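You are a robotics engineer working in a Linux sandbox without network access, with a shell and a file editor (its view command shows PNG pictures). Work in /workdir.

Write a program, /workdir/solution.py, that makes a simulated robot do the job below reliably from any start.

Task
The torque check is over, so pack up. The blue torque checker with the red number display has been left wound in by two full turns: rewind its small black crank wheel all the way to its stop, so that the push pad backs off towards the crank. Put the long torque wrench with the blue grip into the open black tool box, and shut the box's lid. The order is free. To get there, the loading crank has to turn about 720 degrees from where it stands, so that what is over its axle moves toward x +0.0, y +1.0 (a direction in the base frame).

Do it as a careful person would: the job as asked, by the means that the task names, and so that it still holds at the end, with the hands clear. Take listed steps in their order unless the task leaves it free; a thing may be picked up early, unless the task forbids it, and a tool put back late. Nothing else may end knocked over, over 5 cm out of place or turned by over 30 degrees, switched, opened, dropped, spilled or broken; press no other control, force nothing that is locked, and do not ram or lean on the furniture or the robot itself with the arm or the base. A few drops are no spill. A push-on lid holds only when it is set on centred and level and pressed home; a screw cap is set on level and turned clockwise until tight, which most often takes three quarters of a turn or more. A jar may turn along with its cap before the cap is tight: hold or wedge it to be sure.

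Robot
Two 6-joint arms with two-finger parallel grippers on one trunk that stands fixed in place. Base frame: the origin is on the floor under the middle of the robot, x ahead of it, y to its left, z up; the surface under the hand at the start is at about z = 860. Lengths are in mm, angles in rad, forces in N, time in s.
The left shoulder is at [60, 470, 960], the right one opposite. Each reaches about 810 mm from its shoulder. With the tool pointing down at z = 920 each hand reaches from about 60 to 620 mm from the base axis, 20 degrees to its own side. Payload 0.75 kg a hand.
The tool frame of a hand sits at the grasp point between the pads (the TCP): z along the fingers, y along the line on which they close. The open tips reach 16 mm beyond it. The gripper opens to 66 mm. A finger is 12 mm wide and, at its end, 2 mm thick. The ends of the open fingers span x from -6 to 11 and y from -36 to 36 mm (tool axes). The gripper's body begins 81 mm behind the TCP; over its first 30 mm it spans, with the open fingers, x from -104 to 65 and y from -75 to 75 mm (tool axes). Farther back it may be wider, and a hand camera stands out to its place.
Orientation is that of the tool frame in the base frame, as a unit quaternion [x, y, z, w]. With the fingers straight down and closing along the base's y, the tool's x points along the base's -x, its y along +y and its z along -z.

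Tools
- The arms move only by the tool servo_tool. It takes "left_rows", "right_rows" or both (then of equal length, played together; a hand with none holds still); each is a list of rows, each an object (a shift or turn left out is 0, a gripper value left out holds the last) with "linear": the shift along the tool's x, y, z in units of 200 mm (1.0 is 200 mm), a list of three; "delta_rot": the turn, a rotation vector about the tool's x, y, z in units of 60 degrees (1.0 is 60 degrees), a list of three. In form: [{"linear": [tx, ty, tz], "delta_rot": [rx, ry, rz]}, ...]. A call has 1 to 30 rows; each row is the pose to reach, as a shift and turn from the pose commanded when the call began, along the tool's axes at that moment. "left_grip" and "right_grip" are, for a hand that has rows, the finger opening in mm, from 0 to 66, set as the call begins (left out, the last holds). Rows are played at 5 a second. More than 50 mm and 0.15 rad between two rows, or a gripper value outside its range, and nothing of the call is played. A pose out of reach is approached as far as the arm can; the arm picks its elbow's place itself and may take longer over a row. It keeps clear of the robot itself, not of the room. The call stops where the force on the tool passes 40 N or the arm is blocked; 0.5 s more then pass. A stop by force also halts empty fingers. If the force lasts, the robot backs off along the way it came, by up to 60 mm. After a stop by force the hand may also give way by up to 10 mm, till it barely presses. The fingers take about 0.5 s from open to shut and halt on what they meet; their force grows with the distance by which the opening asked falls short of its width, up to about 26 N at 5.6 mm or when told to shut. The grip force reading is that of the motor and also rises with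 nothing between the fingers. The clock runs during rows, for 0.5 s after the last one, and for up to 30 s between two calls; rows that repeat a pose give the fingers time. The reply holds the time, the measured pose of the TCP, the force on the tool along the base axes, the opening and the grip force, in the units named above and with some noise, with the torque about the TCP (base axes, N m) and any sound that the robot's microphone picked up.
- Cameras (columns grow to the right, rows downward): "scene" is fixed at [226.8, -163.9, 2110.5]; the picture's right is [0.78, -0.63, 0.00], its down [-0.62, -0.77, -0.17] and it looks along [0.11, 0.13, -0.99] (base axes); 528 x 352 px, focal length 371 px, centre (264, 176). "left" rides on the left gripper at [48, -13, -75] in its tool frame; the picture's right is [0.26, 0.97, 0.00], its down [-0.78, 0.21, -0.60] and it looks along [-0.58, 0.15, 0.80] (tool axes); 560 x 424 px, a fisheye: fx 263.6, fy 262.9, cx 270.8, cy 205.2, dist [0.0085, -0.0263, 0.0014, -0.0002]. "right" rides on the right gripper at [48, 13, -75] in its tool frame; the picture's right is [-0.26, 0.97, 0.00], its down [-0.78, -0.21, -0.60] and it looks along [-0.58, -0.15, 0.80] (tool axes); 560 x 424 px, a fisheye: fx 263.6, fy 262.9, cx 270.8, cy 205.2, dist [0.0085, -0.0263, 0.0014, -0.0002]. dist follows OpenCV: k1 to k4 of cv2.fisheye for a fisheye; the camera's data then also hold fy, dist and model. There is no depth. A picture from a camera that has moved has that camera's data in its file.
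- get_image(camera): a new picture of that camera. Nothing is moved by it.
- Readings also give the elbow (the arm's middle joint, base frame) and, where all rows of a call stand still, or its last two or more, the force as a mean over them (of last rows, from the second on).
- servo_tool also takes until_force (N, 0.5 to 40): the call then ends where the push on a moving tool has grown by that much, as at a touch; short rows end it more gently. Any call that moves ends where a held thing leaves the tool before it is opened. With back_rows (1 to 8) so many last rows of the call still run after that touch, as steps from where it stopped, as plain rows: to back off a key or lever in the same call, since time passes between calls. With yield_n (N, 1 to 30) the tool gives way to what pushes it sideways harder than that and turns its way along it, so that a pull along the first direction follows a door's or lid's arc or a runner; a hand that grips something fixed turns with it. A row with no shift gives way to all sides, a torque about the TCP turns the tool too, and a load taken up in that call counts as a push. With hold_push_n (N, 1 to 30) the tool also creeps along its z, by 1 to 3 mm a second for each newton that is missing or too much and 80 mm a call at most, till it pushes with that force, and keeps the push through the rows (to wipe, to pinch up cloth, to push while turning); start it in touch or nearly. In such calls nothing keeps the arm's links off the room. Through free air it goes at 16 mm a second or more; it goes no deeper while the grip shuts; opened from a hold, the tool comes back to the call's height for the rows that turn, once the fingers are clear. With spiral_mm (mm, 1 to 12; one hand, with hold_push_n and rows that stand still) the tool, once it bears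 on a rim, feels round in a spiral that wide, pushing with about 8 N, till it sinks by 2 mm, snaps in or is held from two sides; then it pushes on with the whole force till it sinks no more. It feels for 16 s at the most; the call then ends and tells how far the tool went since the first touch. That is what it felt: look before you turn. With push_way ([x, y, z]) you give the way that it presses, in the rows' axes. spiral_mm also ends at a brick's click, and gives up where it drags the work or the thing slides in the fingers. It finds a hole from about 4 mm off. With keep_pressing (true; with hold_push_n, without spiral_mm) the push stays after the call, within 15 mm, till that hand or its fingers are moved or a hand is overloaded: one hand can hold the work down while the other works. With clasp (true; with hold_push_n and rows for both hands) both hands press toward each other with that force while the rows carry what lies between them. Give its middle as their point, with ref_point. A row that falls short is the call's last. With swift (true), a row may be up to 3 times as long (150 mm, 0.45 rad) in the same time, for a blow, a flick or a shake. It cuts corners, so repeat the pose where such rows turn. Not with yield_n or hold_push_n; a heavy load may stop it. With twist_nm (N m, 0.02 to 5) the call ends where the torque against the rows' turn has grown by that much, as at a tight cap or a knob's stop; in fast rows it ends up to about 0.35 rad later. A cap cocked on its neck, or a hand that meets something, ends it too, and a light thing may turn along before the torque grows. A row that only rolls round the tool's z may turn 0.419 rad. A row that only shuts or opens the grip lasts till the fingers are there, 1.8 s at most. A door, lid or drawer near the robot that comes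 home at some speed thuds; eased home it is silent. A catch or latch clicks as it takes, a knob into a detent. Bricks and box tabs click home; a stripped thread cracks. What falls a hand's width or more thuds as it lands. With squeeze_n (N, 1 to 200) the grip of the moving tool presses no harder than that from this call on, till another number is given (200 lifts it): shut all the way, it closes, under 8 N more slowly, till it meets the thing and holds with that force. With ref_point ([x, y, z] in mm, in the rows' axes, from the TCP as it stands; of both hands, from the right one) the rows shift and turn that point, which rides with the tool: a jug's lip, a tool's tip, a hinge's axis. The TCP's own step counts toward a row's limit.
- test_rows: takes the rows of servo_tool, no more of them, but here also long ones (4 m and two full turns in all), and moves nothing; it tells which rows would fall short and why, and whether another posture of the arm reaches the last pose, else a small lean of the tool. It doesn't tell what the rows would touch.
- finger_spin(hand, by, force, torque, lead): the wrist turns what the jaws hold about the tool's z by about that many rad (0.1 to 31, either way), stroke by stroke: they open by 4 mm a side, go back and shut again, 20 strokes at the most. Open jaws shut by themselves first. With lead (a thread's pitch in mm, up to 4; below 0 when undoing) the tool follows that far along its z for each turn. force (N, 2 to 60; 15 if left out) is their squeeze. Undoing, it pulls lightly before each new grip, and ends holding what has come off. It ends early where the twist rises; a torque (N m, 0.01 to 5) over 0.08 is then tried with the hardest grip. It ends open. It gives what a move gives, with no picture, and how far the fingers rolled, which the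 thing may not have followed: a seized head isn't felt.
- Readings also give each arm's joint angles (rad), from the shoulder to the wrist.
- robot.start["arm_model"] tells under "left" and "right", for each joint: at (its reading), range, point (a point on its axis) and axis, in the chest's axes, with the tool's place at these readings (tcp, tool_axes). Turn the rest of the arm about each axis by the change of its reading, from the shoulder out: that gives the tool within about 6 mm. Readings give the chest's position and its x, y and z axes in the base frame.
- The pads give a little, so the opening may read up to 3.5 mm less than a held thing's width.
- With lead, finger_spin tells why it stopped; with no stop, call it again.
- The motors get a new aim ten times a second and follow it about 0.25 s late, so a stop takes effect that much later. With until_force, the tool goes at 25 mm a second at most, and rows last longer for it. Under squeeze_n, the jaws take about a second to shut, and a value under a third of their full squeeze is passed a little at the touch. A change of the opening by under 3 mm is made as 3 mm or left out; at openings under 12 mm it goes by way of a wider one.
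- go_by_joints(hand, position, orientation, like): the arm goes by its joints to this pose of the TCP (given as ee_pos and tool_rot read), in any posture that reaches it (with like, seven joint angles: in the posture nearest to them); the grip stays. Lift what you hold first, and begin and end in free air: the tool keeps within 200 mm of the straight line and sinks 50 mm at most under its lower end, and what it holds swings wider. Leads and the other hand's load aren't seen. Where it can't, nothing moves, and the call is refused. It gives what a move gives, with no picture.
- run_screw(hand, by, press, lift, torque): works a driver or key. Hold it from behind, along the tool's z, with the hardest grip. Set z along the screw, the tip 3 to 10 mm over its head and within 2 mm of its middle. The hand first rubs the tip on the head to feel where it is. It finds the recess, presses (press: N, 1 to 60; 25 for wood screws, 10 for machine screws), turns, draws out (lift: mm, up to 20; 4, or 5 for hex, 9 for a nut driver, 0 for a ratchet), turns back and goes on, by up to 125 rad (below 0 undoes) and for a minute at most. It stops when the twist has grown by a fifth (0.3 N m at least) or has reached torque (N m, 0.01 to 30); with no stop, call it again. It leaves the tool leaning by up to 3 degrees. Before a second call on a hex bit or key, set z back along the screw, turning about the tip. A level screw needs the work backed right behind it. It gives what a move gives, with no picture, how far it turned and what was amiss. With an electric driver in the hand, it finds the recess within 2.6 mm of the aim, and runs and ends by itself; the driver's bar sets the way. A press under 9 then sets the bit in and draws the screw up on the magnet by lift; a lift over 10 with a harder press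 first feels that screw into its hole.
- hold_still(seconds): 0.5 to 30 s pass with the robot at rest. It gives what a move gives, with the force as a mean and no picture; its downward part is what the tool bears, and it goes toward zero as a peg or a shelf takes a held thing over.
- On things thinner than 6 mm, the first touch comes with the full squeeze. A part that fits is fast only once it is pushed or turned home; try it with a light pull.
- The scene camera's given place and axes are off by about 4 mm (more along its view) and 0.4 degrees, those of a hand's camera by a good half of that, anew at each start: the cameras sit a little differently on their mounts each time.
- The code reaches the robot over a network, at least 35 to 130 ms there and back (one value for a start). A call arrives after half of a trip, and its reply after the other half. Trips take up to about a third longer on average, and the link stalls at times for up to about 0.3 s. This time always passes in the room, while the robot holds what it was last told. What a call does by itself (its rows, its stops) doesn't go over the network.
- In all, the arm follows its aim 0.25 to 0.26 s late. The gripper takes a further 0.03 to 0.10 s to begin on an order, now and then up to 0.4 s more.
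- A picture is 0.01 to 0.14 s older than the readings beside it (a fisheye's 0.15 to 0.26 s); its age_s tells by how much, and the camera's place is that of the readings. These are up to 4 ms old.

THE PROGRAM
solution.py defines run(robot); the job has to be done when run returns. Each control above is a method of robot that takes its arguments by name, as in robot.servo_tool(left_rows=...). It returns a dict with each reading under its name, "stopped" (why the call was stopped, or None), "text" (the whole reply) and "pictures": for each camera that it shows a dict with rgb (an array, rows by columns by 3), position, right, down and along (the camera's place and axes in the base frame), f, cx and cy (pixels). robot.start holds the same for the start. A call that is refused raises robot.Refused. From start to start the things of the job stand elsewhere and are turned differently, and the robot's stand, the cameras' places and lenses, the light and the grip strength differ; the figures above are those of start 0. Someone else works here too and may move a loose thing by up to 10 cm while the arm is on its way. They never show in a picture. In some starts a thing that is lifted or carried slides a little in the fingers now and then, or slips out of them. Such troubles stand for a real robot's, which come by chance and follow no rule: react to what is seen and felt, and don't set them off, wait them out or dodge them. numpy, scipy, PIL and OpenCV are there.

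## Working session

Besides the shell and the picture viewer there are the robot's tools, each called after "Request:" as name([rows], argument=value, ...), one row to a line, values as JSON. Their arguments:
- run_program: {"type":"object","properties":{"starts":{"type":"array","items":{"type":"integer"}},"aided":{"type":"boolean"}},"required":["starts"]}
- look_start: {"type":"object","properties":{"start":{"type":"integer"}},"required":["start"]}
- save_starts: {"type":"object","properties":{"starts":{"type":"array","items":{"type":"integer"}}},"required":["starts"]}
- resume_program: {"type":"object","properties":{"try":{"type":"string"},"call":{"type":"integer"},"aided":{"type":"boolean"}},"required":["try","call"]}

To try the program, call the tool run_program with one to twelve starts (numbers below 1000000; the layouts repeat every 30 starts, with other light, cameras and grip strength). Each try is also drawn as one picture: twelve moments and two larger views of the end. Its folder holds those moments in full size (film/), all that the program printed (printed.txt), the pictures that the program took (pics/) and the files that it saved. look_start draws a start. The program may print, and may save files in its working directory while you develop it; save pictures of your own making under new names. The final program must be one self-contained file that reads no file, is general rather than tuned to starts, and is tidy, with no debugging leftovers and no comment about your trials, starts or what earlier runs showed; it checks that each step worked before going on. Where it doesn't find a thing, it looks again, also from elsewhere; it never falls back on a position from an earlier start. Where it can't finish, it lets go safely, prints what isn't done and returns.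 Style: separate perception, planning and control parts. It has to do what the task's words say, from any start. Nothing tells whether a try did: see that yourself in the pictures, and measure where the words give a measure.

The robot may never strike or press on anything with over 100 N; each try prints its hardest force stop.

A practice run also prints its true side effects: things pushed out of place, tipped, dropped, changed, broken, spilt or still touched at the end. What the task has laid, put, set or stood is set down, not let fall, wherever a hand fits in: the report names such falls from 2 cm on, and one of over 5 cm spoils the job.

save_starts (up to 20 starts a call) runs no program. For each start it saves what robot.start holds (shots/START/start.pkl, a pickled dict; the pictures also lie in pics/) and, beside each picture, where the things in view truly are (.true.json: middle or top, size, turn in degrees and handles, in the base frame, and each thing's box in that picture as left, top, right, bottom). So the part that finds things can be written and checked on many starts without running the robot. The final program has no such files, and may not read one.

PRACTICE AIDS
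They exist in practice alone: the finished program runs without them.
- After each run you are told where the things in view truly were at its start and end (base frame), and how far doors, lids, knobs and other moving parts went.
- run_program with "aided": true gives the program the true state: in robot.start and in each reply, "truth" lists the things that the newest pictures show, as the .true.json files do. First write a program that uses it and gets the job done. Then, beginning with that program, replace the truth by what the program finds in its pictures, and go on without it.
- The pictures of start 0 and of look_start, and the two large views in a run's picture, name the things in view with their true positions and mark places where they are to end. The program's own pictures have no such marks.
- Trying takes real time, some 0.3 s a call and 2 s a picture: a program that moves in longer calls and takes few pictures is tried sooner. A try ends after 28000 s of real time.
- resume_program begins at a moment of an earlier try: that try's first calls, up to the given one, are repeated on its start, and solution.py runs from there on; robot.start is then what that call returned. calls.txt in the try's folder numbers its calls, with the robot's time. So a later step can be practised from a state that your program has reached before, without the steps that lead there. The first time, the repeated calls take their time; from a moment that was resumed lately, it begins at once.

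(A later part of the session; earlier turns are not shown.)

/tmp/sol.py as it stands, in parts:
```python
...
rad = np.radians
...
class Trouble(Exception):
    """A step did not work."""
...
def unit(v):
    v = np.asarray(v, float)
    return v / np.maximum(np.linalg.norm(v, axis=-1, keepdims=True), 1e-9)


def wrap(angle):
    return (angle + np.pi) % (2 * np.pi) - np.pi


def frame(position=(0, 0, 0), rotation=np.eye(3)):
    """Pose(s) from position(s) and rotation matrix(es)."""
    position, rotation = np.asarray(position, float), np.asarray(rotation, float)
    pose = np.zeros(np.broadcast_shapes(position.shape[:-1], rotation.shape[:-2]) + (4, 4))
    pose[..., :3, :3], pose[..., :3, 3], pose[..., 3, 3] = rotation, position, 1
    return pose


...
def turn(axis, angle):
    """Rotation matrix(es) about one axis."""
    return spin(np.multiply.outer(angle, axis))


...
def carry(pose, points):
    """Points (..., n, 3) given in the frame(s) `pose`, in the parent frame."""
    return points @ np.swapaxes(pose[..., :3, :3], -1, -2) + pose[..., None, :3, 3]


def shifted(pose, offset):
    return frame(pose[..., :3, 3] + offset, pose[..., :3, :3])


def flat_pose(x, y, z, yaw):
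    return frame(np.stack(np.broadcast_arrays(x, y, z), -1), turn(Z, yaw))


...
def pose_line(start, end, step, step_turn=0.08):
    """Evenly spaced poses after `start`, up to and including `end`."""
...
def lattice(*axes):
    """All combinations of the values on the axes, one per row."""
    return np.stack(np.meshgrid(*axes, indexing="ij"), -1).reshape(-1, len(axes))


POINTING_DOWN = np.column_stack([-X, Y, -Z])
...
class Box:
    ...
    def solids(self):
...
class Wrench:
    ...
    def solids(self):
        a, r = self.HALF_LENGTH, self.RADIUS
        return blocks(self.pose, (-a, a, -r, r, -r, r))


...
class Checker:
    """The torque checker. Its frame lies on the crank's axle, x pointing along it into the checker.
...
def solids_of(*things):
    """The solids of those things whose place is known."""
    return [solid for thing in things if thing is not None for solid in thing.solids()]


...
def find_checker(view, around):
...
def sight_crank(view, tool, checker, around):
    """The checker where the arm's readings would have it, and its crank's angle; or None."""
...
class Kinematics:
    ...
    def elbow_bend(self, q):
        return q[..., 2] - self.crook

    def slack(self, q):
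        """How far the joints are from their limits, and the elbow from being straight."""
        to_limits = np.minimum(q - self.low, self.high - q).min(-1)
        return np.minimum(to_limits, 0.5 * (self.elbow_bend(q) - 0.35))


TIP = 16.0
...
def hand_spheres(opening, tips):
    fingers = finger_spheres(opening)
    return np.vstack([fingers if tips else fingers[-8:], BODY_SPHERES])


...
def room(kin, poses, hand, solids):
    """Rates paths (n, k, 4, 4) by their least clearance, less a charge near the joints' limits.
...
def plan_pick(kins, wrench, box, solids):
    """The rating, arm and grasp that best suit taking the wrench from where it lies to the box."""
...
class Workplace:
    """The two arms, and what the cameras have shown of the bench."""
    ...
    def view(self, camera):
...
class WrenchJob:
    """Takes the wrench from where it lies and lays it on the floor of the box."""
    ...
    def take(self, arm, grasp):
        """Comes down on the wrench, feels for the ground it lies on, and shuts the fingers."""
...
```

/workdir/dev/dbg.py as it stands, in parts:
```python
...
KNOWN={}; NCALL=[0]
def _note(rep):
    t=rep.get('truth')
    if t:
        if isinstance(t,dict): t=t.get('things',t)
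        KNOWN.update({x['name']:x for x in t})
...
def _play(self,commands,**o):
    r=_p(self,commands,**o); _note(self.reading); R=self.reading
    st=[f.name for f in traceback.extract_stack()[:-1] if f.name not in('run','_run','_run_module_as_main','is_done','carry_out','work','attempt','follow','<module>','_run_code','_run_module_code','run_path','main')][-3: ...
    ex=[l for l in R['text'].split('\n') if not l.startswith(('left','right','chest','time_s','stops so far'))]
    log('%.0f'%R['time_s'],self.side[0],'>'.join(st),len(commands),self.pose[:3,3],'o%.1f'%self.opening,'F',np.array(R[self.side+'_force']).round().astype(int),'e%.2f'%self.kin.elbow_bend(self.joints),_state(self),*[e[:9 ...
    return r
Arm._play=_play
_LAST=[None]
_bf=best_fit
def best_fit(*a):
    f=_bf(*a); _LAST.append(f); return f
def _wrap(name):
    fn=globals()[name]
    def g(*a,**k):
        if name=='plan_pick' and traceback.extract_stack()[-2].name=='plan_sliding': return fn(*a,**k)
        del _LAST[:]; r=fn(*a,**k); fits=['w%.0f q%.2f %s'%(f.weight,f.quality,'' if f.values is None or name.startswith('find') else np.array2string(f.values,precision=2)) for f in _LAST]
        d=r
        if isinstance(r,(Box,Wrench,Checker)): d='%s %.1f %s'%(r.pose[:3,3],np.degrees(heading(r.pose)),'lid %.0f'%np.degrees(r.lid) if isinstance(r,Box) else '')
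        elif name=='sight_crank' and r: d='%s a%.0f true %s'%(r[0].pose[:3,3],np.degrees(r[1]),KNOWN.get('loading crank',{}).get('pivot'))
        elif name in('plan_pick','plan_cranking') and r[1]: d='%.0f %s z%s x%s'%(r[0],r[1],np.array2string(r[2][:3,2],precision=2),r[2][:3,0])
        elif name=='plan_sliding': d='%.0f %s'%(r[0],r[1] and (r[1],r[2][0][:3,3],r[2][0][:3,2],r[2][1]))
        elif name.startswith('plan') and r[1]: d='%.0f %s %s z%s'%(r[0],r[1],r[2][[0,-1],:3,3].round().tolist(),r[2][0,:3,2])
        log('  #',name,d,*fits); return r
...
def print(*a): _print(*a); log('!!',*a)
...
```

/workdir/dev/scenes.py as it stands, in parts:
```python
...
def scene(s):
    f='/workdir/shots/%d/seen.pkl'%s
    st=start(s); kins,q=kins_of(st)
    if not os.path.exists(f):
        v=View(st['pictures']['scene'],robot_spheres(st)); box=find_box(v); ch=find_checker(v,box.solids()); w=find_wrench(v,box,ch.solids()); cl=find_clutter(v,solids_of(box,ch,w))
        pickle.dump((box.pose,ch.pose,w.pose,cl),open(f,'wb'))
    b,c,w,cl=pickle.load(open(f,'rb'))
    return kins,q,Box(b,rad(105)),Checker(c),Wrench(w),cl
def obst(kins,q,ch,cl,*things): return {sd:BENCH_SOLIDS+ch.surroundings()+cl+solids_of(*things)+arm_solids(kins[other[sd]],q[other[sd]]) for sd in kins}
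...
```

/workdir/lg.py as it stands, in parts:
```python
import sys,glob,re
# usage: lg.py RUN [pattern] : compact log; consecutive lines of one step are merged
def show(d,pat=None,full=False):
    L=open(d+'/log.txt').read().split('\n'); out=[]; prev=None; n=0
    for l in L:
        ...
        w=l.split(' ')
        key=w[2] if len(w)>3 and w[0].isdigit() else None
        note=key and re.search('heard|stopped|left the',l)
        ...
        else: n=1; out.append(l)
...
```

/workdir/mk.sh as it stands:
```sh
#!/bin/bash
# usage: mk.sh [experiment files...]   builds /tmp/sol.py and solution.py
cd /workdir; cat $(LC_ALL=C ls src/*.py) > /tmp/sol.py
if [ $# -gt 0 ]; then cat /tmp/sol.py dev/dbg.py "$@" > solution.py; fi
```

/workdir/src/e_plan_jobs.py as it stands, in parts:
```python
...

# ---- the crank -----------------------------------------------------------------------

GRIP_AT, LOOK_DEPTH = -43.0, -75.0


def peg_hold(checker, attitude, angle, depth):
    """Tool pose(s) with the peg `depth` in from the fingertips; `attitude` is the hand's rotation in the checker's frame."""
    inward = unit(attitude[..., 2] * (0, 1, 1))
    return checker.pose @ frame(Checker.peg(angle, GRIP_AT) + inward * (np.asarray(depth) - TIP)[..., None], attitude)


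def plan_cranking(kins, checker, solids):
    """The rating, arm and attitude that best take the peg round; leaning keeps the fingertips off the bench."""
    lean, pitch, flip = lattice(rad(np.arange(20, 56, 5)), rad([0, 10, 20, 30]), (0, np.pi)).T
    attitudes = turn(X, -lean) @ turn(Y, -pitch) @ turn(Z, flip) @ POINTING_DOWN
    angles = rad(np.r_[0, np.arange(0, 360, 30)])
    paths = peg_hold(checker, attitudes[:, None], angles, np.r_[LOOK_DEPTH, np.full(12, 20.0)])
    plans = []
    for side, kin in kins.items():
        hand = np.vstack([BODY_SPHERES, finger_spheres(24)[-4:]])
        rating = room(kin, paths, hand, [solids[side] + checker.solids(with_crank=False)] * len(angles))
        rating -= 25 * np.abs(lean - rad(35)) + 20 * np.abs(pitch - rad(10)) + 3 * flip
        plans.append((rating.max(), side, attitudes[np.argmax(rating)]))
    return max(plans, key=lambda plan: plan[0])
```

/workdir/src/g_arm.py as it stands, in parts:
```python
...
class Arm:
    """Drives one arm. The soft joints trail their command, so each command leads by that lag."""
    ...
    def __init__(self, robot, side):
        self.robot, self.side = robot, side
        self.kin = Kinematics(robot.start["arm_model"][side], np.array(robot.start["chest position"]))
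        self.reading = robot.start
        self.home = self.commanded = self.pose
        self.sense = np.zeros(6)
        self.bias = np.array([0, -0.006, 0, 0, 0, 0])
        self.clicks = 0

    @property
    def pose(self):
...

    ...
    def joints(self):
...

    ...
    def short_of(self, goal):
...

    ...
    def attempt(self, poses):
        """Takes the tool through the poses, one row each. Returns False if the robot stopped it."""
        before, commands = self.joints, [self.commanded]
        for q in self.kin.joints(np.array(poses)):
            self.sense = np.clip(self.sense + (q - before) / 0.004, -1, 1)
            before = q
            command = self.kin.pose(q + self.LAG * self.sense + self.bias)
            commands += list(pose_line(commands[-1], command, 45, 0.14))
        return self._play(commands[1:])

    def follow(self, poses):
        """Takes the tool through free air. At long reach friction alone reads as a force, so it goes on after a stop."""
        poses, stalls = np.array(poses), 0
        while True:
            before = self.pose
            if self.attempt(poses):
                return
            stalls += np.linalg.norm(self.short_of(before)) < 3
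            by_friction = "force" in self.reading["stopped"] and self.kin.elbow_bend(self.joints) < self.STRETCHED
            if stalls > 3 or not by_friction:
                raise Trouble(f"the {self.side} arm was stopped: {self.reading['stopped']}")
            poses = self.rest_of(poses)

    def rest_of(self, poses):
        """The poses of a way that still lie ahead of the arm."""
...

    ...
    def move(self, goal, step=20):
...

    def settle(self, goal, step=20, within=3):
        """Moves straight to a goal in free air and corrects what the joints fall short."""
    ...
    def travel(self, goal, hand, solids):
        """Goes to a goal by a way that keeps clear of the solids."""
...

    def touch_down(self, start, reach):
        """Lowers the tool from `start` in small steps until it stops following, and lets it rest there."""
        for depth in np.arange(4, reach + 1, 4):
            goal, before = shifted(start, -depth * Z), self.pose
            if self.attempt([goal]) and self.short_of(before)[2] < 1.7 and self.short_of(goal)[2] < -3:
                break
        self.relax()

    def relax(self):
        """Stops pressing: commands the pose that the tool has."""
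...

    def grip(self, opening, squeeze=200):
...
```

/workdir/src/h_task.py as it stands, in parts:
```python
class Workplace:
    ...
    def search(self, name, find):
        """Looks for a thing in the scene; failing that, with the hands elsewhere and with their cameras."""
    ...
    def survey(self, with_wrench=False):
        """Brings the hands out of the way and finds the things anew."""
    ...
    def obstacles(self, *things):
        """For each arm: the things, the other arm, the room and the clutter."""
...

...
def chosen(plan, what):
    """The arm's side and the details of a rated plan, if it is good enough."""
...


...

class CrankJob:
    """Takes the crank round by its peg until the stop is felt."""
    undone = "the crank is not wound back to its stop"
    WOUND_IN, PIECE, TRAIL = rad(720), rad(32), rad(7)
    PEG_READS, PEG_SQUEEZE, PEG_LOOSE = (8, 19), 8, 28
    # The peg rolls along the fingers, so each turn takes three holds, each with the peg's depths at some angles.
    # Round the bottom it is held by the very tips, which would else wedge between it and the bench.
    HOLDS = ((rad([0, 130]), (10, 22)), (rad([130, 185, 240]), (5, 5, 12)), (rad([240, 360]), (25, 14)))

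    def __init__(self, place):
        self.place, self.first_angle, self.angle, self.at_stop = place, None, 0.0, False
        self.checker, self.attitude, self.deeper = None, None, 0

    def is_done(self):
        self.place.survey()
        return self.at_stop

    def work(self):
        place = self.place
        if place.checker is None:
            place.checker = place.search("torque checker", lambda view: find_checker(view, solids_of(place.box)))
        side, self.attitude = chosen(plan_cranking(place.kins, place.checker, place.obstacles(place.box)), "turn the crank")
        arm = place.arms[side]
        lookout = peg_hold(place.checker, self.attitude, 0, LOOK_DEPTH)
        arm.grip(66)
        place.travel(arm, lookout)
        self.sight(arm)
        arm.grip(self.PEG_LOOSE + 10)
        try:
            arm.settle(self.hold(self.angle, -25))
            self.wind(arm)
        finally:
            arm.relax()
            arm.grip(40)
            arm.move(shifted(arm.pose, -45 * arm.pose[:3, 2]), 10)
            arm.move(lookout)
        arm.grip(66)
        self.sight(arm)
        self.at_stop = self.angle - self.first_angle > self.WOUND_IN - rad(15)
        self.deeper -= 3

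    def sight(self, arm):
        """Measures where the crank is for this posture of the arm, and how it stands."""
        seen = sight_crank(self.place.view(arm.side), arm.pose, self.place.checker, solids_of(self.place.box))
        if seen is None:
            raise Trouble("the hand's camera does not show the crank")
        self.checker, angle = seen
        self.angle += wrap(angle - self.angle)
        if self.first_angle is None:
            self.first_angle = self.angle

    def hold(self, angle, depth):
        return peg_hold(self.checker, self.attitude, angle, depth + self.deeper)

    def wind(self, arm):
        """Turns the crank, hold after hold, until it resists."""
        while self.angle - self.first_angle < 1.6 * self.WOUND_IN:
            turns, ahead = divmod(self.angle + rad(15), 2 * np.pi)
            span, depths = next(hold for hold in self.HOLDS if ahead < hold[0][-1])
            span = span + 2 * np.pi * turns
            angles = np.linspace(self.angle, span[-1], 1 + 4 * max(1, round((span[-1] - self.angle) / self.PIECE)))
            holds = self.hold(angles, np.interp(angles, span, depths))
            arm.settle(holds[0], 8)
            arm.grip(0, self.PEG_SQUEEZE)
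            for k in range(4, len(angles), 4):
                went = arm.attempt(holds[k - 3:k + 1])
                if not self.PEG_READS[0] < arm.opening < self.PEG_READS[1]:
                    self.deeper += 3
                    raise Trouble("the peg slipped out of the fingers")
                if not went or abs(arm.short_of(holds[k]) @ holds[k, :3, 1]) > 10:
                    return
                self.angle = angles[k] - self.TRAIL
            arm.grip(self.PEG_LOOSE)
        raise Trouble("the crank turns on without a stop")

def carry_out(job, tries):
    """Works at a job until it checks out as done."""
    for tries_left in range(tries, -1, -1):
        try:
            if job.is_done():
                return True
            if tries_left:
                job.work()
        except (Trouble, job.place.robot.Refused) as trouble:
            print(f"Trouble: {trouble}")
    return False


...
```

View /workdir/v/a.png

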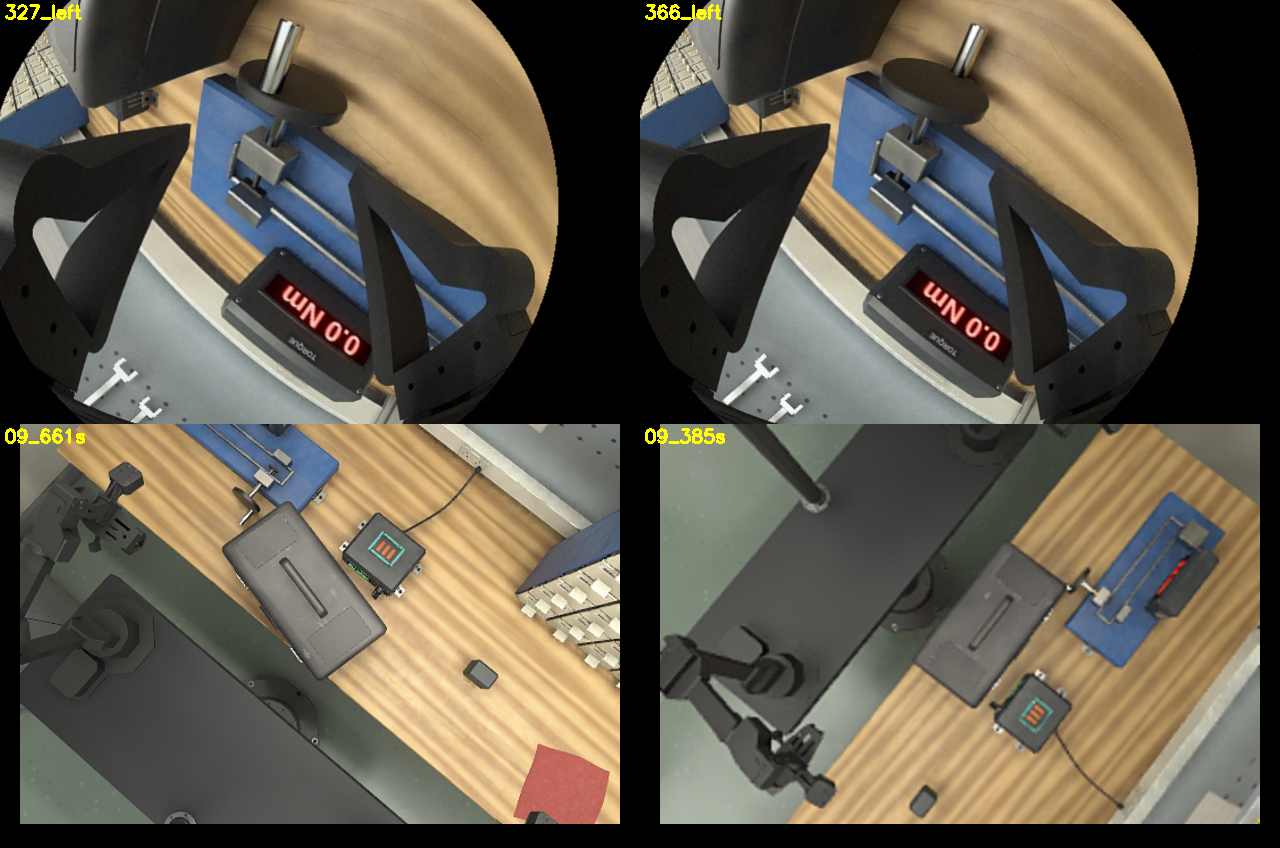

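```bash
cd /workdir && cp -r src /tmp/src_v013 && mkdir -p old && cp -r src old/src_v013 && python - <<'EOF'
import re
p='src/g_arm.py'; s=open(p).read()
s=s.replace('''            command = self.kin.pose(q + self.LAG * self.sense + self.bias)
            commands += list(pose_line(commands[-1], command, 45, 0.14))
        return self._play(commands[1:])
''','''            for command in self.paced(commands[-1], q + self.LAG * self.sense + self.bias):
                commands += list(pose_line(commands[-1], command, 45, 0.14))
        return self._play(commands[1:])

    def paced(self, start, goal):
        """Poses from a start pose to goal joints. At long reach the joints' drag reads as a force, so it goes slowly."""
        q = self.kin.joints(start)
        pace = self.haste * np.interp(self.kin.elbow_bend(np.array([q, goal])).min(), (0.95, 1.35), (0.016, 0.08))
        return self.kin.pose(np.linspace(q, goal, 2 + int(np.abs(goal - q)[1:3].max() / pace))[1:])
''')
s=s.replace('''        self.clicks = 0
''','''        self.clicks, self.haste = 0, 1.0
''')
s=s.replace('''            poses = self.rest_of(poses)

''','''            poses, self.haste = self.rest_of(poses), max(0.3, 0.6 * self.haste)

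''')
open(p,'w').write(s)
p='dev/dbg.py'; s=open(p).read()
s=s.replace('''Arm._play=_play
''','''Arm._play=_play
import pickle
_LAGS=open('lags.pkl','wb'); _at=Arm.attempt
def _attempt(self,poses,*a,**k):
    q0=self.joints; r=_at(self,poses,*a,**k)
    st=[f.name for f in traceback.extract_stack()[:-1]][-5:]
    pickle.dump((self.side,st,r,q0,self.kin.joints(np.array(poses)),self.kin.joints(self.commanded),self.joints,self.sense.copy(),self.opening,self.pose,np.array(self.reading[self.side+'_force'])),_LAGS); _LAGS.flush()
    return r
Arm.attempt=_attempt
''').replace("'attempt','follow'","'attempt','_attempt','follow'")
open(p,'w').write(s)
EOF
cat > dev/x_rim.py <<'EOF'
def run(robot):
    _note(robot.start)
    place=Workplace(robot); arm=place.arms['left']
    place.view(arm.side); _note(robot.get_image(camera='scene'))
    look=arm.pose
    ch=Checker(flat_pose(*KNOWN['loading crank']['pivot'],0))
    lean=rad(35); att=turn(X,-lean)@turn(Z,np.pi/2)@POINTING_DOWN
    print('tool x',att[:,0],'z',att[:,2], 'look z',look[:3,2])
    mid=np.mean(Checker.WHEEL_SPAN); R=33
    def hold(a,back=0): 
        a=np.asarray(a); return ch.pose@frame(np.stack(np.broadcast_arrays(mid,R*np.sin(a),R*np.cos(a)),-1)-att[:,2]*(8+back),att)
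    def phi():
        p=carry(np.linalg.inv(ch.pose),(arm.pose[:3,3]+8*arm.pose[:3,2])[None])[0]; return np.arctan2(p[1],p[2]),np.hypot(p[1],p[2])
    def gap(g,p):
        dx=35*np.sin(p)-R*np.sin(g); dz=35*np.cos(p)-R*np.cos(g)+8
        return np.hypot(np.maximum(np.abs(dx)-6-0.2*np.maximum(dz,0),0),np.minimum(dz,0))-8
    for k,sq in enumerate((200,200,12,12,200,12,20,20,20,20)):
        arm.grip(66); arm.settle(look)
        ch,peg=sight_crank(place.view('left'),arm.pose,ch,[])
        best=None
        for g0 in rad(np.arange(-60,21,5)):
            gs=np.arange(g0,rad(61),rad(5)); ok=np.cumprod(gap(gs,gs-g0+peg-lean)>9).sum()
            if best is None or ok>best[0]: best=(ok,g0,gs[max(ok-1,0)])
        a0,a1=best[1]+lean,best[2]+lean
        c0=720-KNOWN['loading crank']['now']
        arm.grip(36); arm.settle(hold(a0,55)); arm.settle(hold(a0),10); arm.grip(0,sq)
        lead=0; a,r=phi(); s='sq %d peg %.0f plan %.0f..%.0f open %.1f | %.0f r%.0f'%(sq,np.degrees(peg),np.degrees(a0),np.degrees(a1),arm.opening,np.degrees(a),r)
        while a<a1-rad(6):
            b=min(a+rad(25),a1); aa=np.linspace(a,b,4)[1:]
            tang=ch.pose[:3,:3]@np.array([0,np.cos((a+b)/2),-np.sin((a+b)/2)])
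            ok=arm.attempt(shifted(hold(aa),lead*tang)); n,r=phi()
            s+=' | %.0f r%.0f L%.0f C%.0f'%(np.degrees(n),r,lead,720-KNOWN['loading crank']['now']-c0)
            if not ok or (lead>=20 and n-a<rad(4)): s+=' STOP'; break
            lead=np.clip(lead+0.7*R*(b-n),-3,20); a=n
        arm.relax(); arm.grip(36); arm.move(shifted(arm.pose,-55*arm.pose[:3,2]),12)
        print(s,'=> %.0f'%(720-KNOWN['loading crank']['now']))
EOF
./mk.sh dev/x_rim.py
```

```text
(no output)
```

Request:
resume_program(try="013_start5", call=327, aided=true)

```text
start 5: the program crashed; ended at 589 s after 9 calls; force stops 7, the hardest at 40 N; side effects: torque rig crank is still touched; picture: runs/015_start5/film.png
truly, at the start (base frame, mm): loading crank middle [558.0, 420.0, 919.0], turned to 720.0 degrees (shut 0.0, open 1080.0); torque wrench middle [514.0, -233.0, 873.0], turned -168.0 degrees; tool box middle [464.0, 134.0, 921.0], turned -103.0 degrees; tool box lid middle [634.0, 94.0, 1077.0], turned to 105.0 degrees (shut 0.0, open 105.0); tool battery middle [600.0, -341.0, 892.0], turned -90.0 degrees; red rag middle [503.0, -701.0, 861.0], its own corners [[374.0, -638.0, 861.0], [436.0, -825.0, 862.0], [625.0, -763.0, 861.0], [563.0, -576.0, 861.0]], 100% lying open; torque checker push pad middle [674.0, 420.0, 919.0], slid to -0.0 (shut 0.0, open 26.0)
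truly, at the end (base frame, mm): loading crank middle [558.0, 422.0, 911.0], turned to 569.7 degrees (shut 0.0, open 1080.0); tool box middle [464.0, 134.0, 922.0], turned -103.0 degrees; tool box lid middle [463.0, 134.0, 1027.0], turned to -0.0 degrees (shut 0.0, open 105.0); torque checker push pad middle [669.0, 420.0, 919.0], slid to -0.0 (shut 0.0, open 26.0); tool battery middle [600.0, -341.0, 892.0], turned -90.0 degrees; red rag middle [503.0, -701.0, 861.0], its own corners [[374.0, -638.0, 861.0], [436.0, -825.0, 862.0], [625.0, -763.0, 861.0], [563.0, -576.0, 861.0]], 100% lying open
truly, parts that move: loading crank turns from 0 (shut) to 1080 (open) degrees: 720 at the start, 569.7 to 720 on the way, 569.7 at the end; tool box lid turns from 0 (shut) to 105 (open) degrees: 105 at the start, -0 to 105 on the way, -0 at the end; torque checker push pad slides from 0 (shut) to 26 (open) mm: -0 at the start, -0 to -0 on the way, -0 at the end; thirty millimetre black bolt drawer slides from 0 (shut) to 126 (open) mm: 0 at the start, 0 to 0 on the way, 0 at the end; twelve millimetre black bolt drawer slides from 0 (shut) to 126 (open) mm: 0 at the start, 0 to 0 on the way, 0 at the end; twelve millimetre brass bolt drawer slides from 0 (shut) to 126 (open) mm: 0 at the start, 0 to 0 on the way, 0 at the end; sixteen millimetre brass bolt drawer slides from 0 (shut) to 126 (open) mm: 0 at the start, 0 to 0 on the way, 0 at the end; thirty-five millimetre black bolt drawer slides from 0 (shut) to 126 (open) mm: 0 at the start, 0 to 0 on the way, 0 at the end
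tool x [-0.  -0.8  0.6] z [ 0.  -0.6 -0.8] look z [ 0.2 -0.5 -0.9]
Traceback (most recent call last):
  File "solution.py", line 1633, in run
    arm.grip(36); arm.settle(hold(a0,55)); arm.settle(hold(a0),10); arm.grip(0,sq)
                  ~~~~~~~~~~^^^^^^^^^^^^^
  File "solution.py", line 1157, in settle
    self.move(goal, step)
    ~~~~~~~~~^^^^^^^^^^^^
  File "solution.py", line 1150, in move
    self.follow(pose_line(self.pose, goal, step))
    ~~~~~~~~~~~^^^^^^^^^^^^^^^^^^^^^^^^^^^^^^^^^^
  File "solution.py", line 1137, in follow
    raise Trouble(f"the {self.side} arm was stopped: {self.reading['stopped']}")
<run_path>.Trouble: the left arm was stopped: stopped in row 7 (left hand): the force on the tool passed its limit at 40 N (the readings are from after the stop); the commanded pose is now the measured one
```

```bash
cd /workdir && python lg.py 015 -f | cut -c1-200; sed -n 324,332p runs/013_start5/calls.txt; python lg.py 013 -f | awk '/==/{p=($2=="013_start5")} p' | grep -B6 -m1 sight_crank | cut -c1-200
```

```text
== 015_start5
!! tool x [-0 -0.8 0.6] z [0 -0.6 -0.8] look z [0.2 -0.5 -0.9]
580 l grip 4 [524.2 420.9 887.9] o65.5 F [6 1 6] e1.50 C149.7 peg[-3.7 16.2 -5.6]
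581 l settle 1 [524.1 421 887.9] o65.5 F [-11 -2 3] e1.50 C149.7 peg[-3.8 16.2 -5.5]
582 l settle 1 [524.1 421.2 887.9] o65.0 F [-12 -5 4] e1.50 C149.7 peg[-3.7 16 -5.4]
583 l settle 1 [524.8 425.7 887.6] o64.7 F [-10 -6 7] e1.50 C149.7 peg[-2.7 12 -3.4]
 # sight_crank [565.3 416.2 915.1] a158 true [570.0, 420.0, 915.0] w74 q0.44 [565.27 416.21 915.14 0 0.16 0.22 -0.15]
587 l grip 4 [525.9 435.4 883.8] o36.0 F [-8 -1 3] e1.50 C149.7 peg[-1.5 1.7 -2.1]
589 l settle 25 [520 440.4 897.7] o35.7 F [9 4 5] e1.38 C150.3 peg[-6.9 0.6 13.2] stopped in row 7 (left hand): the force on the tool passed its limit at 40 N (the readings

324 573.5 s servo_tool
325 575.8 s servo_tool
326 577.2 s servo_tool
327 578.8 s servo_tool
328 580.1 s servo_tool
329 580.9 s servo_tool
330 582.4 s servo_tool
331 584.0 s servo_tool
332 585.7 s servo_tool
 # find_checker [579.2 427.4 915] -0.9 w201 q0.57 
 # find_box [467 139.4 860] -103.8 lid 2 w103 q0.33 w82 q0.44 
 # find_checker [579.1 428.2 915] -1.0 w201 q0.56 
 # plan_cranking 26 left z[0.17 -0.49 -0.85] x[-1 -0.1 -0.2]
519 l grip 4 [296.5 470.6 1157.7] o65.5 F [8 1 4] e1.40 W[483, 123, 877] -105/0 B[464, 134] -103 L-0.0
522 l travel>travel 14 [537.4 475.2 1026.8] o65.5 F [-17 -4 -5] e1.11 C0.0 peg[25.5 -9.2 91.2]
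 # sight_crank [566.1 414.9 908.4] a0 true [570.0, 420.0, 915.0] w180 q0.53 [566.12 414.86 908.43 -0.02 0.06 0.05 -0.06]
```

```bash
cd /workdir && awk '$2>517 && $2<527' runs/013_start5/calls.txt
```

```text
295 518.6 s servo_tool
296 522.0 s servo_tool
297 522.0 s get_image
298 525.9 s servo_tool
```

Request:
resume_program(try="013_start5", call=296, aided=true)

```text
start 5: the program ran to its end; ended at 781 s after 126 calls; force stops 6, the hardest at 40 N; side effects: none; picture: runs/016_start5/film.png
truly, at the start (base frame, mm): loading crank middle [558.0, 420.0, 919.0], turned to 720.0 degrees (shut 0.0, open 1080.0); torque wrench middle [514.0, -233.0, 873.0], turned -168.0 degrees; tool box middle [464.0, 134.0, 921.0], turned -103.0 degrees; tool box lid middle [634.0, 94.0, 1077.0], turned to 105.0 degrees (shut 0.0, open 105.0); tool battery middle [600.0, -341.0, 892.0], turned -90.0 degrees; red rag middle [503.0, -701.0, 861.0], its own corners [[374.0, -638.0, 861.0], [436.0, -825.0, 862.0], [625.0, -763.0, 861.0], [563.0, -576.0, 861.0]], 100% lying open; torque checker push pad middle [674.0, 420.0, 919.0], slid to -0.0 (shut 0.0, open 26.0)
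truly, at the end (base frame, mm): loading crank middle [558.0, 422.0, 919.0], turned to 693.4 degrees (shut 0.0, open 1080.0); tool box middle [464.0, 134.0, 922.0], turned -103.0 degrees; tool box lid middle [463.0, 134.0, 1027.0], turned to -0.0 degrees (shut 0.0, open 105.0); torque checker push pad middle [673.0, 420.0, 919.0], slid to -0.0 (shut 0.0, open 26.0); tool battery middle [600.0, -341.0, 892.0], turned -90.0 degrees; red rag middle [503.0, -701.0, 861.0], its own corners [[374.0, -638.0, 861.0], [436.0, -825.0, 862.0], [625.0, -763.0, 861.0], [563.0, -576.0, 861.0]], 100% lying open
truly, parts that move: loading crank turns from 0 (shut) to 1080 (open) degrees: 720 at the start, 692.3 to 720.2 on the way, 693.4 at the end; tool box lid turns from 0 (shut) to 105 (open) degrees: 105 at the start, -0 to 105 on the way, -0 at the end; torque checker push pad slides from 0 (shut) to 26 (open) mm: -0 at the start, -0 to -0 on the way, -0 at the end; thirty millimetre black bolt drawer slides from 0 (shut) to 126 (open) mm: 0 at the start, 0 to 0 on the way, 0 at the end; twelve millimetre black bolt drawer slides from 0 (shut) to 126 (open) mm: 0 at the start, 0 to 0 on the way, 0 at the end; twelve millimetre brass bolt drawer slides from 0 (shut) to 126 (open) mm: 0 at the start, 0 to 0 on the way, 0 at the end; sixteen millimetre brass bolt drawer slides from 0 (shut) to 126 (open) mm: 0 at the start, 0 to 0 on the way, 0 at the end; thirty-five millimetre black bolt drawer slides from 0 (shut) to 126 (open) mm: 0 at the start, 0 to 0 on the way, 0 at the end
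tool x [-0.  -0.8  0.6] z [ 0.  -0.6 -0.8] look z [ 0.2 -0.5 -0.9]
sq 200 peg 0 plan 55..85 open 13.0 | 56 r34 | 59 r34 L0 C2 | 77 r34 L9 C18 | 86 r34 L12 C27 => 28
sq 200 peg 28 plan -25..-25 open 13.0 | -23 r34 => 27
sq 12 peg 26 plan -25..-25 open 13.3 | -25 r32 => 27
sq 12 peg 26 plan -25..-25 open 13.3 | -26 r31 => 27
sq 200 peg 26 plan -25..-25 open 13.0 | -25 r31 => 27
sq 12 peg 26 plan -25..-25 open 13.6 | -26 r32 => 27
sq 20 peg 26 plan -25..-25 open 13.3 | -26 r32 => 27
sq 20 peg 26 plan -25..-25 open 13.3 | -25 r31 => 27
sq 20 peg 26 plan -25..-25 open 13.3 | -25 r31 => 27
sq 20 peg 26 plan -25..-25 open 13.3 | -25 r31 => 27
```

```bash
cd /workdir && python - <<'EOF'
p='src/e_plan_jobs.py'; s=open(p).read()
i=s.index('# ---- the crank')
s=s[:i]+'''# ---- the crank -----------------------------------------------------------------------

def crank_lookout(checker, lean):
    """The tool pose from which the hand's camera sees the wheel's face with the peg."""
    attitude = turn(X, -lean) @ turn(Y, rad(-10)) @ POINTING_DOWN
    return checker.pose @ frame(Checker.peg(0, -43) - 90 * attitude[:, 2] * (0, 1, 1), attitude)


def crank_stroke(checker, lean, roll, peg):
    """Whether to pinch, and the tool's path, for the next part of a turn. The hand leans about the axle.

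    The fingers push the peg while it is on their side of the wheel. Otherwise they pinch the wheel's rim.
    """
    peg = wrap(peg - lean + rad(125)) - rad(125)
    pinch = peg < rad(-50)
    if pinch:
        first, last, tips = max(rad(-60), peg + rad(65)), rad(60), (np.mean(Checker.WHEEL_SPAN), 0, -9)
    else:
        first, last, tips = peg - rad(20), rad(72), (np.mean(Checker.PEG_SPAN), -17, -18)
    places = Checker.peg(np.arange(first, last, rad(2)), 0) + tips + TIP * Z
    return pinch, checker.pose @ frame(rotation=turn(X, -lean)) @ frame(places, turn(Z, roll) @ POINTING_DOWN)


def plan_cranking(kins, checker, solids):
    """The rating, arm, and lean and roll of its hand, that leave the most room for the strokes."""
    plans, hand = [], hand_spheres(20, tips=True)
    for lean, roll in lattice(rad(np.arange(0, 56, 5)), rad([90, -90])):
        strokes = [crank_stroke(checker, lean, roll, lean + peg)[1][::8] for peg in rad([-45, 180])]
        poses = np.concatenate([*strokes, [crank_lookout(checker, lean)]])[:, None]
        for side, kin in kins.items():
            rating = room(kin, poses, hand, [solids[side] + checker.solids(with_crank=False)]).min()
            plans.append((rating - 20 * abs(lean - rad(30)) + np.sign(roll), side, (lean, roll)))
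    return max(plans, key=lambda plan: plan[0])
'''
open(p,'w').write(s)

p='src/h_task.py'; s=open(p).read()
i=s.index('class CrankJob'); j=s.index('def carry_out')
s=s[:i]+'''class CrankJob:
    """Turns the crank stroke by stroke, with a look after each, until it goes no farther."""
    undone = "the crank is not wound back to its stop"
    WOUND_IN, STALLED = rad(720), rad(8)
    OPENING, SQUEEZE, WHEEL_READS = 36, 20, (8, 18)

    def __init__(self, place):
        self.place, self.at_stop = place, False
        self.first_angle, self.angle = None, 0.0

    def is_done(self):
        self.place.survey()
        return self.at_stop

    def work(self):
        place = self.place
        if place.checker is None:
            place.checker = place.search("torque checker", lambda view: find_checker(view, solids_of(place.box)))
        side, (lean, roll) = chosen(plan_cranking(place.kins, place.checker, place.obstacles(place.box)), "turn the crank")
        arm, lookout = place.arms[side], crank_lookout(place.checker, lean)
        checker = self.sight(arm, lookout)
        while self.angle - self.first_angle < 1.6 * self.WOUND_IN:
            before = self.angle
            resisted = not self.stroke(arm, *crank_stroke(checker, lean, roll, self.angle))
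            checker = self.sight(arm, lookout)
            if self.angle - before < self.STALLED:
                self.at_stop = resisted and self.angle - self.first_angle > 0.96 * self.WOUND_IN
                if self.at_stop:
                    return
                raise Trouble("the crank did not follow the hand")
        raise Trouble("the crank turns on without a stop")

    def sight(self, arm, lookout):
        """Notes how the crank stands, and returns the checker's place as this arm's readings have it."""
        place = self.place
        arm.grip(66)
        place.travel(arm, lookout)
        seen = sight_crank(place.view(arm.side), arm.pose, place.checker, solids_of(place.box))
        if seen is None:
            raise Trouble("the hand's camera does not show the crank")
        checker, angle = seen
        self.angle += wrap(angle - self.angle)
        if self.first_angle is None:
            self.first_angle = self.angle
        return checker

    def stroke(self, arm, pinch, path):
        """Takes the crank along a path. Returns False if it resisted on the way."""
        back = -60 * path[0, :3, 2]
        arm.grip(self.OPENING if pinch else 0)
        self.place.travel(arm, shifted(path[0], back))
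        try:
            arm.settle(path[0], 10)
            if pinch:
                arm.grip(0, self.SQUEEZE)
                if not self.WHEEL_READS[0] < arm.opening < self.WHEEL_READS[1]:
                    raise Trouble("the crank's wheel is not in the fingers")
            return arm.drive(path)
        finally:
            arm.relax()
            if pinch:
                arm.grip(self.OPENING)
            arm.move(shifted(arm.pose, back), 12)


'''+s[j:]
open(p,'w').write(s)

p='src/g_arm.py'; s=open(p).read()
s=s.replace('''    def touch_down(''','''    def drive(self, path, piece=12, most_lead=20):
        """Drives a load along a closely spaced path, leading as far as it takes. Returns False if the load resists."""
        places, here, lead = path[:, :3, 3], 0, 0.0
        for _ in range(len(path) // 3 + 4):
            goal = min(here + piece, len(path) - 1)
            way = unit(places[goal] - places[here])
            went = self.attempt(shifted(path[np.linspace(here, goal, 4).astype(int)[1:]], lead * way))
            reached = np.argmin(np.linalg.norm(places - self.pose[:3, 3], axis=1))
            if reached > len(path) - 4:
                return True
            if not went or (lead == most_lead and reached < here + 2):
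                break
            here, lead = reached, np.clip(lead + 0.7 * self.short_of(path[goal]) @ way, 0, most_lead)
        return False

    def touch_down(''')
open(p,'w').write(s)
p='dev/dbg.py'; s=open(p).read()
s=s.replace("elif name in('plan_pick','plan_cranking') and r[1]","elif name=='plan_cranking': d='%.0f %s %s'%(r[0],r[1],np.degrees(r[2]))\n        elif name in('plan_pick',) and r[1]")
open(p,'w').write(s)
EOF
cat > dev/x_crank.py <<'EOF'
def run(robot):
    _note(robot.start)
    place=Workplace(robot)
    print(carry_out(CrankJob(place),3))
EOF
cat dev/scenes.py; cat dev/offl.py
```

```text
from offl import *
import os
def scene(s):
    f='/workdir/shots/%d/seen.pkl'%s
    st=start(s); kins,q=kins_of(st)
    if not os.path.exists(f):
        v=View(st['pictures']['scene'],robot_spheres(st)); box=find_box(v); ch=find_checker(v,box.solids()); w=find_wrench(v,box,ch.solids()); cl=find_clutter(v,solids_of(box,ch,w))
        pickle.dump((box.pose,ch.pose,w.pose,cl),open(f,'wb'))
    b,c,w,cl=pickle.load(open(f,'rb'))
    return kins,q,Box(b,rad(105)),Checker(c),Wrench(w),cl
def obst(kins,q,ch,cl,*things): return {sd:BENCH_SOLIDS+ch.surroundings()+cl+solids_of(*things)+arm_solids(kins[other[sd]],q[other[sd]]) for sd in kins}
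def gap(pts,solids):
    return min(np.linalg.norm(np.maximum(np.abs((pts-p[:3,3])@p[:3,:3])-h,0),axis=1).min() for p,h in solids)
def shoved(w,box,ch,cl,rng):
    while True:
        a=rng.uniform(0,2*np.pi); w2=Wrench(shifted(w.pose,rng.uniform(50,100)*np.array([np.cos(a),np.sin(a),0])))
        pts=carry(w2.pose,np.outer(np.linspace(-155,155,30),X))
        if gap(pts,cl+solids_of(box,ch))>23 and not box.holds(pts).any() and pts[:,0].min()>ch.pose[0,3]-260 and pts[:,0].max()<ch.pose[0,3]+250: return w2
import sys,pickle,json,time; sys.path.insert(0,'/tmp'); sys.path.insert(0,'/workdir/dev')
import numpy as np
from sol import *
from cam import truth_of
np.set_printoptions(precision=2,suppress=True,linewidth=220)
def things(th):
    lid=th['tool box lid']; c=np.array(th['tool box']['centre'])
    box=Box(flat_pose(c[0],c[1],BENCH,rad(th['tool box']['yaw'])),rad(lid['now']))
    w=th['torque wrench']; wr=Wrench(flat_pose(*w['centre'],rad(w['yaw'])))
    ch=Checker(frame(th['loading crank']['pivot']))
    return box,wr,ch
def start(s): return pickle.load(open(f'/workdir/shots/{s}/start.pkl','rb'))
def kins_of(st):
    kins={s:Kinematics(st['arm_model'][s],np.array(st['chest position'])) for s in('left','right')}
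    q={s:kins[s].joints(frame(st[s+'_ee_pos'],Rotation.from_quat(st[s+'_tool_rot']).as_matrix())) for s in kins}
    return kins,q
other={'left':'right','right':'left'}
import cv2
from cam import load,gamma
sys.path.insert(0,'/workdir'); from mont import mont
NOSPH=np.zeros((0,4))
def robot_spheres(st):
    kins,q=kins_of(st)
    return np.vstack([np.column_stack(arm_spheres(kins[s],q[s],hand_spheres(66,True))) for s in kins])
def overlay(view,model,values,k=2.5,size=(400,400),centre=None,g=0.7):
    poses=model.poses(np.array(values,float)); solids=model.solids(np.array(values,float)); inv=np.linalg.inv(view.pose)
    pts=[]
    for pose,o in zip(poses,model.outlines):
        o=view.unhidden(pose,o,solids)
        if not len(o): continue
        c,w=view.agreement(pose[None],o,1.2)
        p=carry(inv@pose,o['at']); R=(inv@pose)[:3,:3]; n=unit(np.cross(o['along']@R.T,p)); n*=np.where((n*(o['out']@R.T)).sum(1)<0,-1,1)[:,None]
        u=np.stack(view.pixels(p+n*o['radius'][:,None]),-1); m=w[0]>0
        pts+=list(zip(u[m],c[0][m]))
    if centre is None: a=np.array([p[0] for p in pts]); centre=(a.min(0)+a.max(0))/2
    M=np.array([[k,0,size[0]/2-centre[0]*k],[0,k,size[1]/2-centre[1]*k]])
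    im=gamma(cv2.warpAffine(np.ascontiguousarray(view.picture['rgb'][:,:,::-1]),M,size,flags=cv2.INTER_CUBIC),g)
    for u,c in pts:
        v=M@[u[0],u[1],1]; cv2.circle(im,(int(v[0]*16),int(v[1]*16)),24,(0,255,0) if c>0.3 else (0,255,255) if c>0 else (0,0,255),-1,cv2.LINE_AA,4)
    return im
def wrist_view(path,side,opening):
    p=load(path); cam=frame(p['position'],np.column_stack([p[k] for k in('right','down','along')]))
    sg=-1 if side=='left' else 1
    inT=frame((48,13*sg,-75),Rotation.from_matrix(np.column_stack([(-0.26*sg,0.97,0),(-0.78,-0.21*sg,-0.60),(-0.58,-0.15*sg,0.80)])).as_matrix())
    tool=cam@np.linalg.inv(inT); f=finger_spheres(opening)
    return View(p,np.column_stack([carry(tool,f[:,:3]),f[:,3]])),tool
```

```bash
cd /workdir && sed -i 's/back = -60 \* path/back = -70 * path/' src/h_task.py && ./mk.sh && cat > dev/t_crank.py <<'EOF'
from scenes import *
for s in range(20):
    kins,q,box,ch,w,cl=scene(s); t=time.time()
    r=plan_cranking(kins,ch,obst(kins,q,ch,cl,replace(box,lid=0.0))); r2=plan_cranking(kins,ch,obst(kins,q,ch,cl,box))
    k=kins[r[1]]; qq=k.joints(crank_stroke(ch,*r[2],rad(200))[1])
    print(s,'%.0f'%r[0],r[1],np.degrees(r[2]),'open %.0f'%r2[0],np.degrees(r2[2]),'bend %.2f'%k.elbow_bend(qq).min(),qq[30],'%.1fs'%(time.time()-t))
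EOF
cd dev && python t_crank.py
```

```text
0 26 left [20. 90.] open 26 [20. 90.] bend 1.47 [-0.03  0.23  1.67 -0.37  1.26 -1.48] 0.1s
1 26 left [20. 90.] open 26 [20. 90.] bend 1.24 [ 0.08  0.39  1.43 -0.36  1.37 -1.4 ] 0.1s
2 26 left [20. 90.] open 26 [20. 90.] bend 1.26 [ 0.07  0.37  1.46 -0.36  1.36 -1.41] 0.1s
3 26 left [20. 90.] open 26 [20. 90.] bend 1.44 [ 0.21  0.25  1.63 -0.35  1.35 -1.25] 0.1s
4 12 left [45. 90.] open 12 [45. 90.] bend 1.06 [-0.06  0.59  1.29 -0.82  1.31 -1.39] 0.2s
5 25 left [25. 90.] open 26 [20. 90.] bend 0.93 [ 0.12  0.59  1.12 -0.43  1.5  -1.39] 0.2s
6 25 left [30. 90.] open 25 [30. 90.] bend 1.31 [ 0.15  0.38  1.5  -0.53  1.37 -1.29] 0.1s
7 26 left [20. 90.] open 26 [20. 90.] bend 1.33 [ 0.08  0.32  1.53 -0.36  1.34 -1.39] 0.1s
8 26 left [20. 90.] open 26 [20. 90.] bend 1.01 [ 0.06  0.52  1.21 -0.35  1.44 -1.46] 0.1s
9 17 left [40. 90.] open 17 [40. 90.] bend 1.53 [ 0.27  0.29  1.72 -0.68  1.4  -1.08] 0.1s
10 26 left [20. 90.] open 26 [20. 90.] bend 1.03 [-0.04  0.51  1.23 -0.35  1.39 -1.56] 0.1s
11 26 left [20. 90.] open 26 [20. 90.] bend 1.56 [ 0.06  0.17  1.76 -0.37  1.26 -1.4 ] 0.1s
12 26 left [20. 90.] open 26 [20. 90.] bend 0.95 [ 0.06  0.56  1.15 -0.35  1.46 -1.47] 0.1s
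13 26 left [20. 90.] open 26 [20. 90.] bend 1.28 [ 0.07  0.36  1.48 -0.36  1.35 -1.41] 0.3s
14 26 left [20. 90.] open 26 [20. 90.] bend 1.24 [-0.13  0.37  1.46 -0.36  1.29 -1.6 ] 0.2s
15 26 left [20. 90.] open 26 [20. 90.] bend 1.19 [ 0.19  0.42  1.38 -0.35  1.42 -1.31] 0.2s
16 26 left [20. 90.] open 26 [20. 90.] bend 1.28 [ 0.07  0.36  1.47 -0.36  1.35 -1.41] 0.1s
17 26 left [20. 90.] open 26 [20. 90.] bend 1.25 [ 0.07  0.38  1.45 -0.36  1.36 -1.41] 0.1s
18 22 left [30. 90.] open 22 [30. 90.] bend 1.17 [-0.29  0.43  1.43 -0.54  1.18 -1.67] 0.2s
19 26 left [20. 90.] open 26 [20. 90.] bend 1.23 [ 0.07  0.39  1.43 -0.36  1.37 -1.41] 0.1s
```

```bash
cd /workdir && cat > dev/x_hold.py <<'EOF'
def run(robot):
    _note(robot.start)
    place=Workplace(robot); job=WrenchJob(place); f=open('held.pkl','wb')
    def shot(arm,tag,grasp,wr):
        rep=robot.get_image(camera=arm.side); pic=rep['pictures'][arm.side]; _note(robot.get_image(camera='scene'))
        pickle.dump((tag,pic,arm.pose,arm.opening,grasp,wr.pose,KNOWN['torque wrench']),f); f.flush()
    job.check_still=lambda: None
    for k,off in enumerate((0,20,-20,10)):
        try:
            job.is_done(); wr=place.wrench
            _,side,grasp=plan_pick(place.kins,place.wrench,place.box,place.obstacles(place.box,place.checker))
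            if k==3: grasp=frame(grasp[:3,3],grasp[:3,:3]@turn(Z,np.pi)) if abs(place.kins[side].slack(place.kins[side].joints(wr.pose@frame(grasp[:3,3],grasp[:3,:3]@turn(Z,np.pi)))))>0.1 and abs(grasp[0,2])<0.3 else grasp
            arm=place.arms[side]
            job.take(arm,shifted(grasp,off*X)); shot(arm,('shut',off),grasp,wr)
            t=arm.pose; arm.move(shifted(t,110*Z),12); shot(arm,('up',off),grasp,wr)
            arm.move(shifted(t,20*Z),12); arm.touch_down(shifted(t,20*Z),32); arm.grip(50); arm.move(shifted(t,110*Z),12)
        except Trouble as e: print(e)
    print(carry_out(CrankJob(place),3))
EOF
./mk.sh dev/x_hold.py
```

```text
(no output)
```

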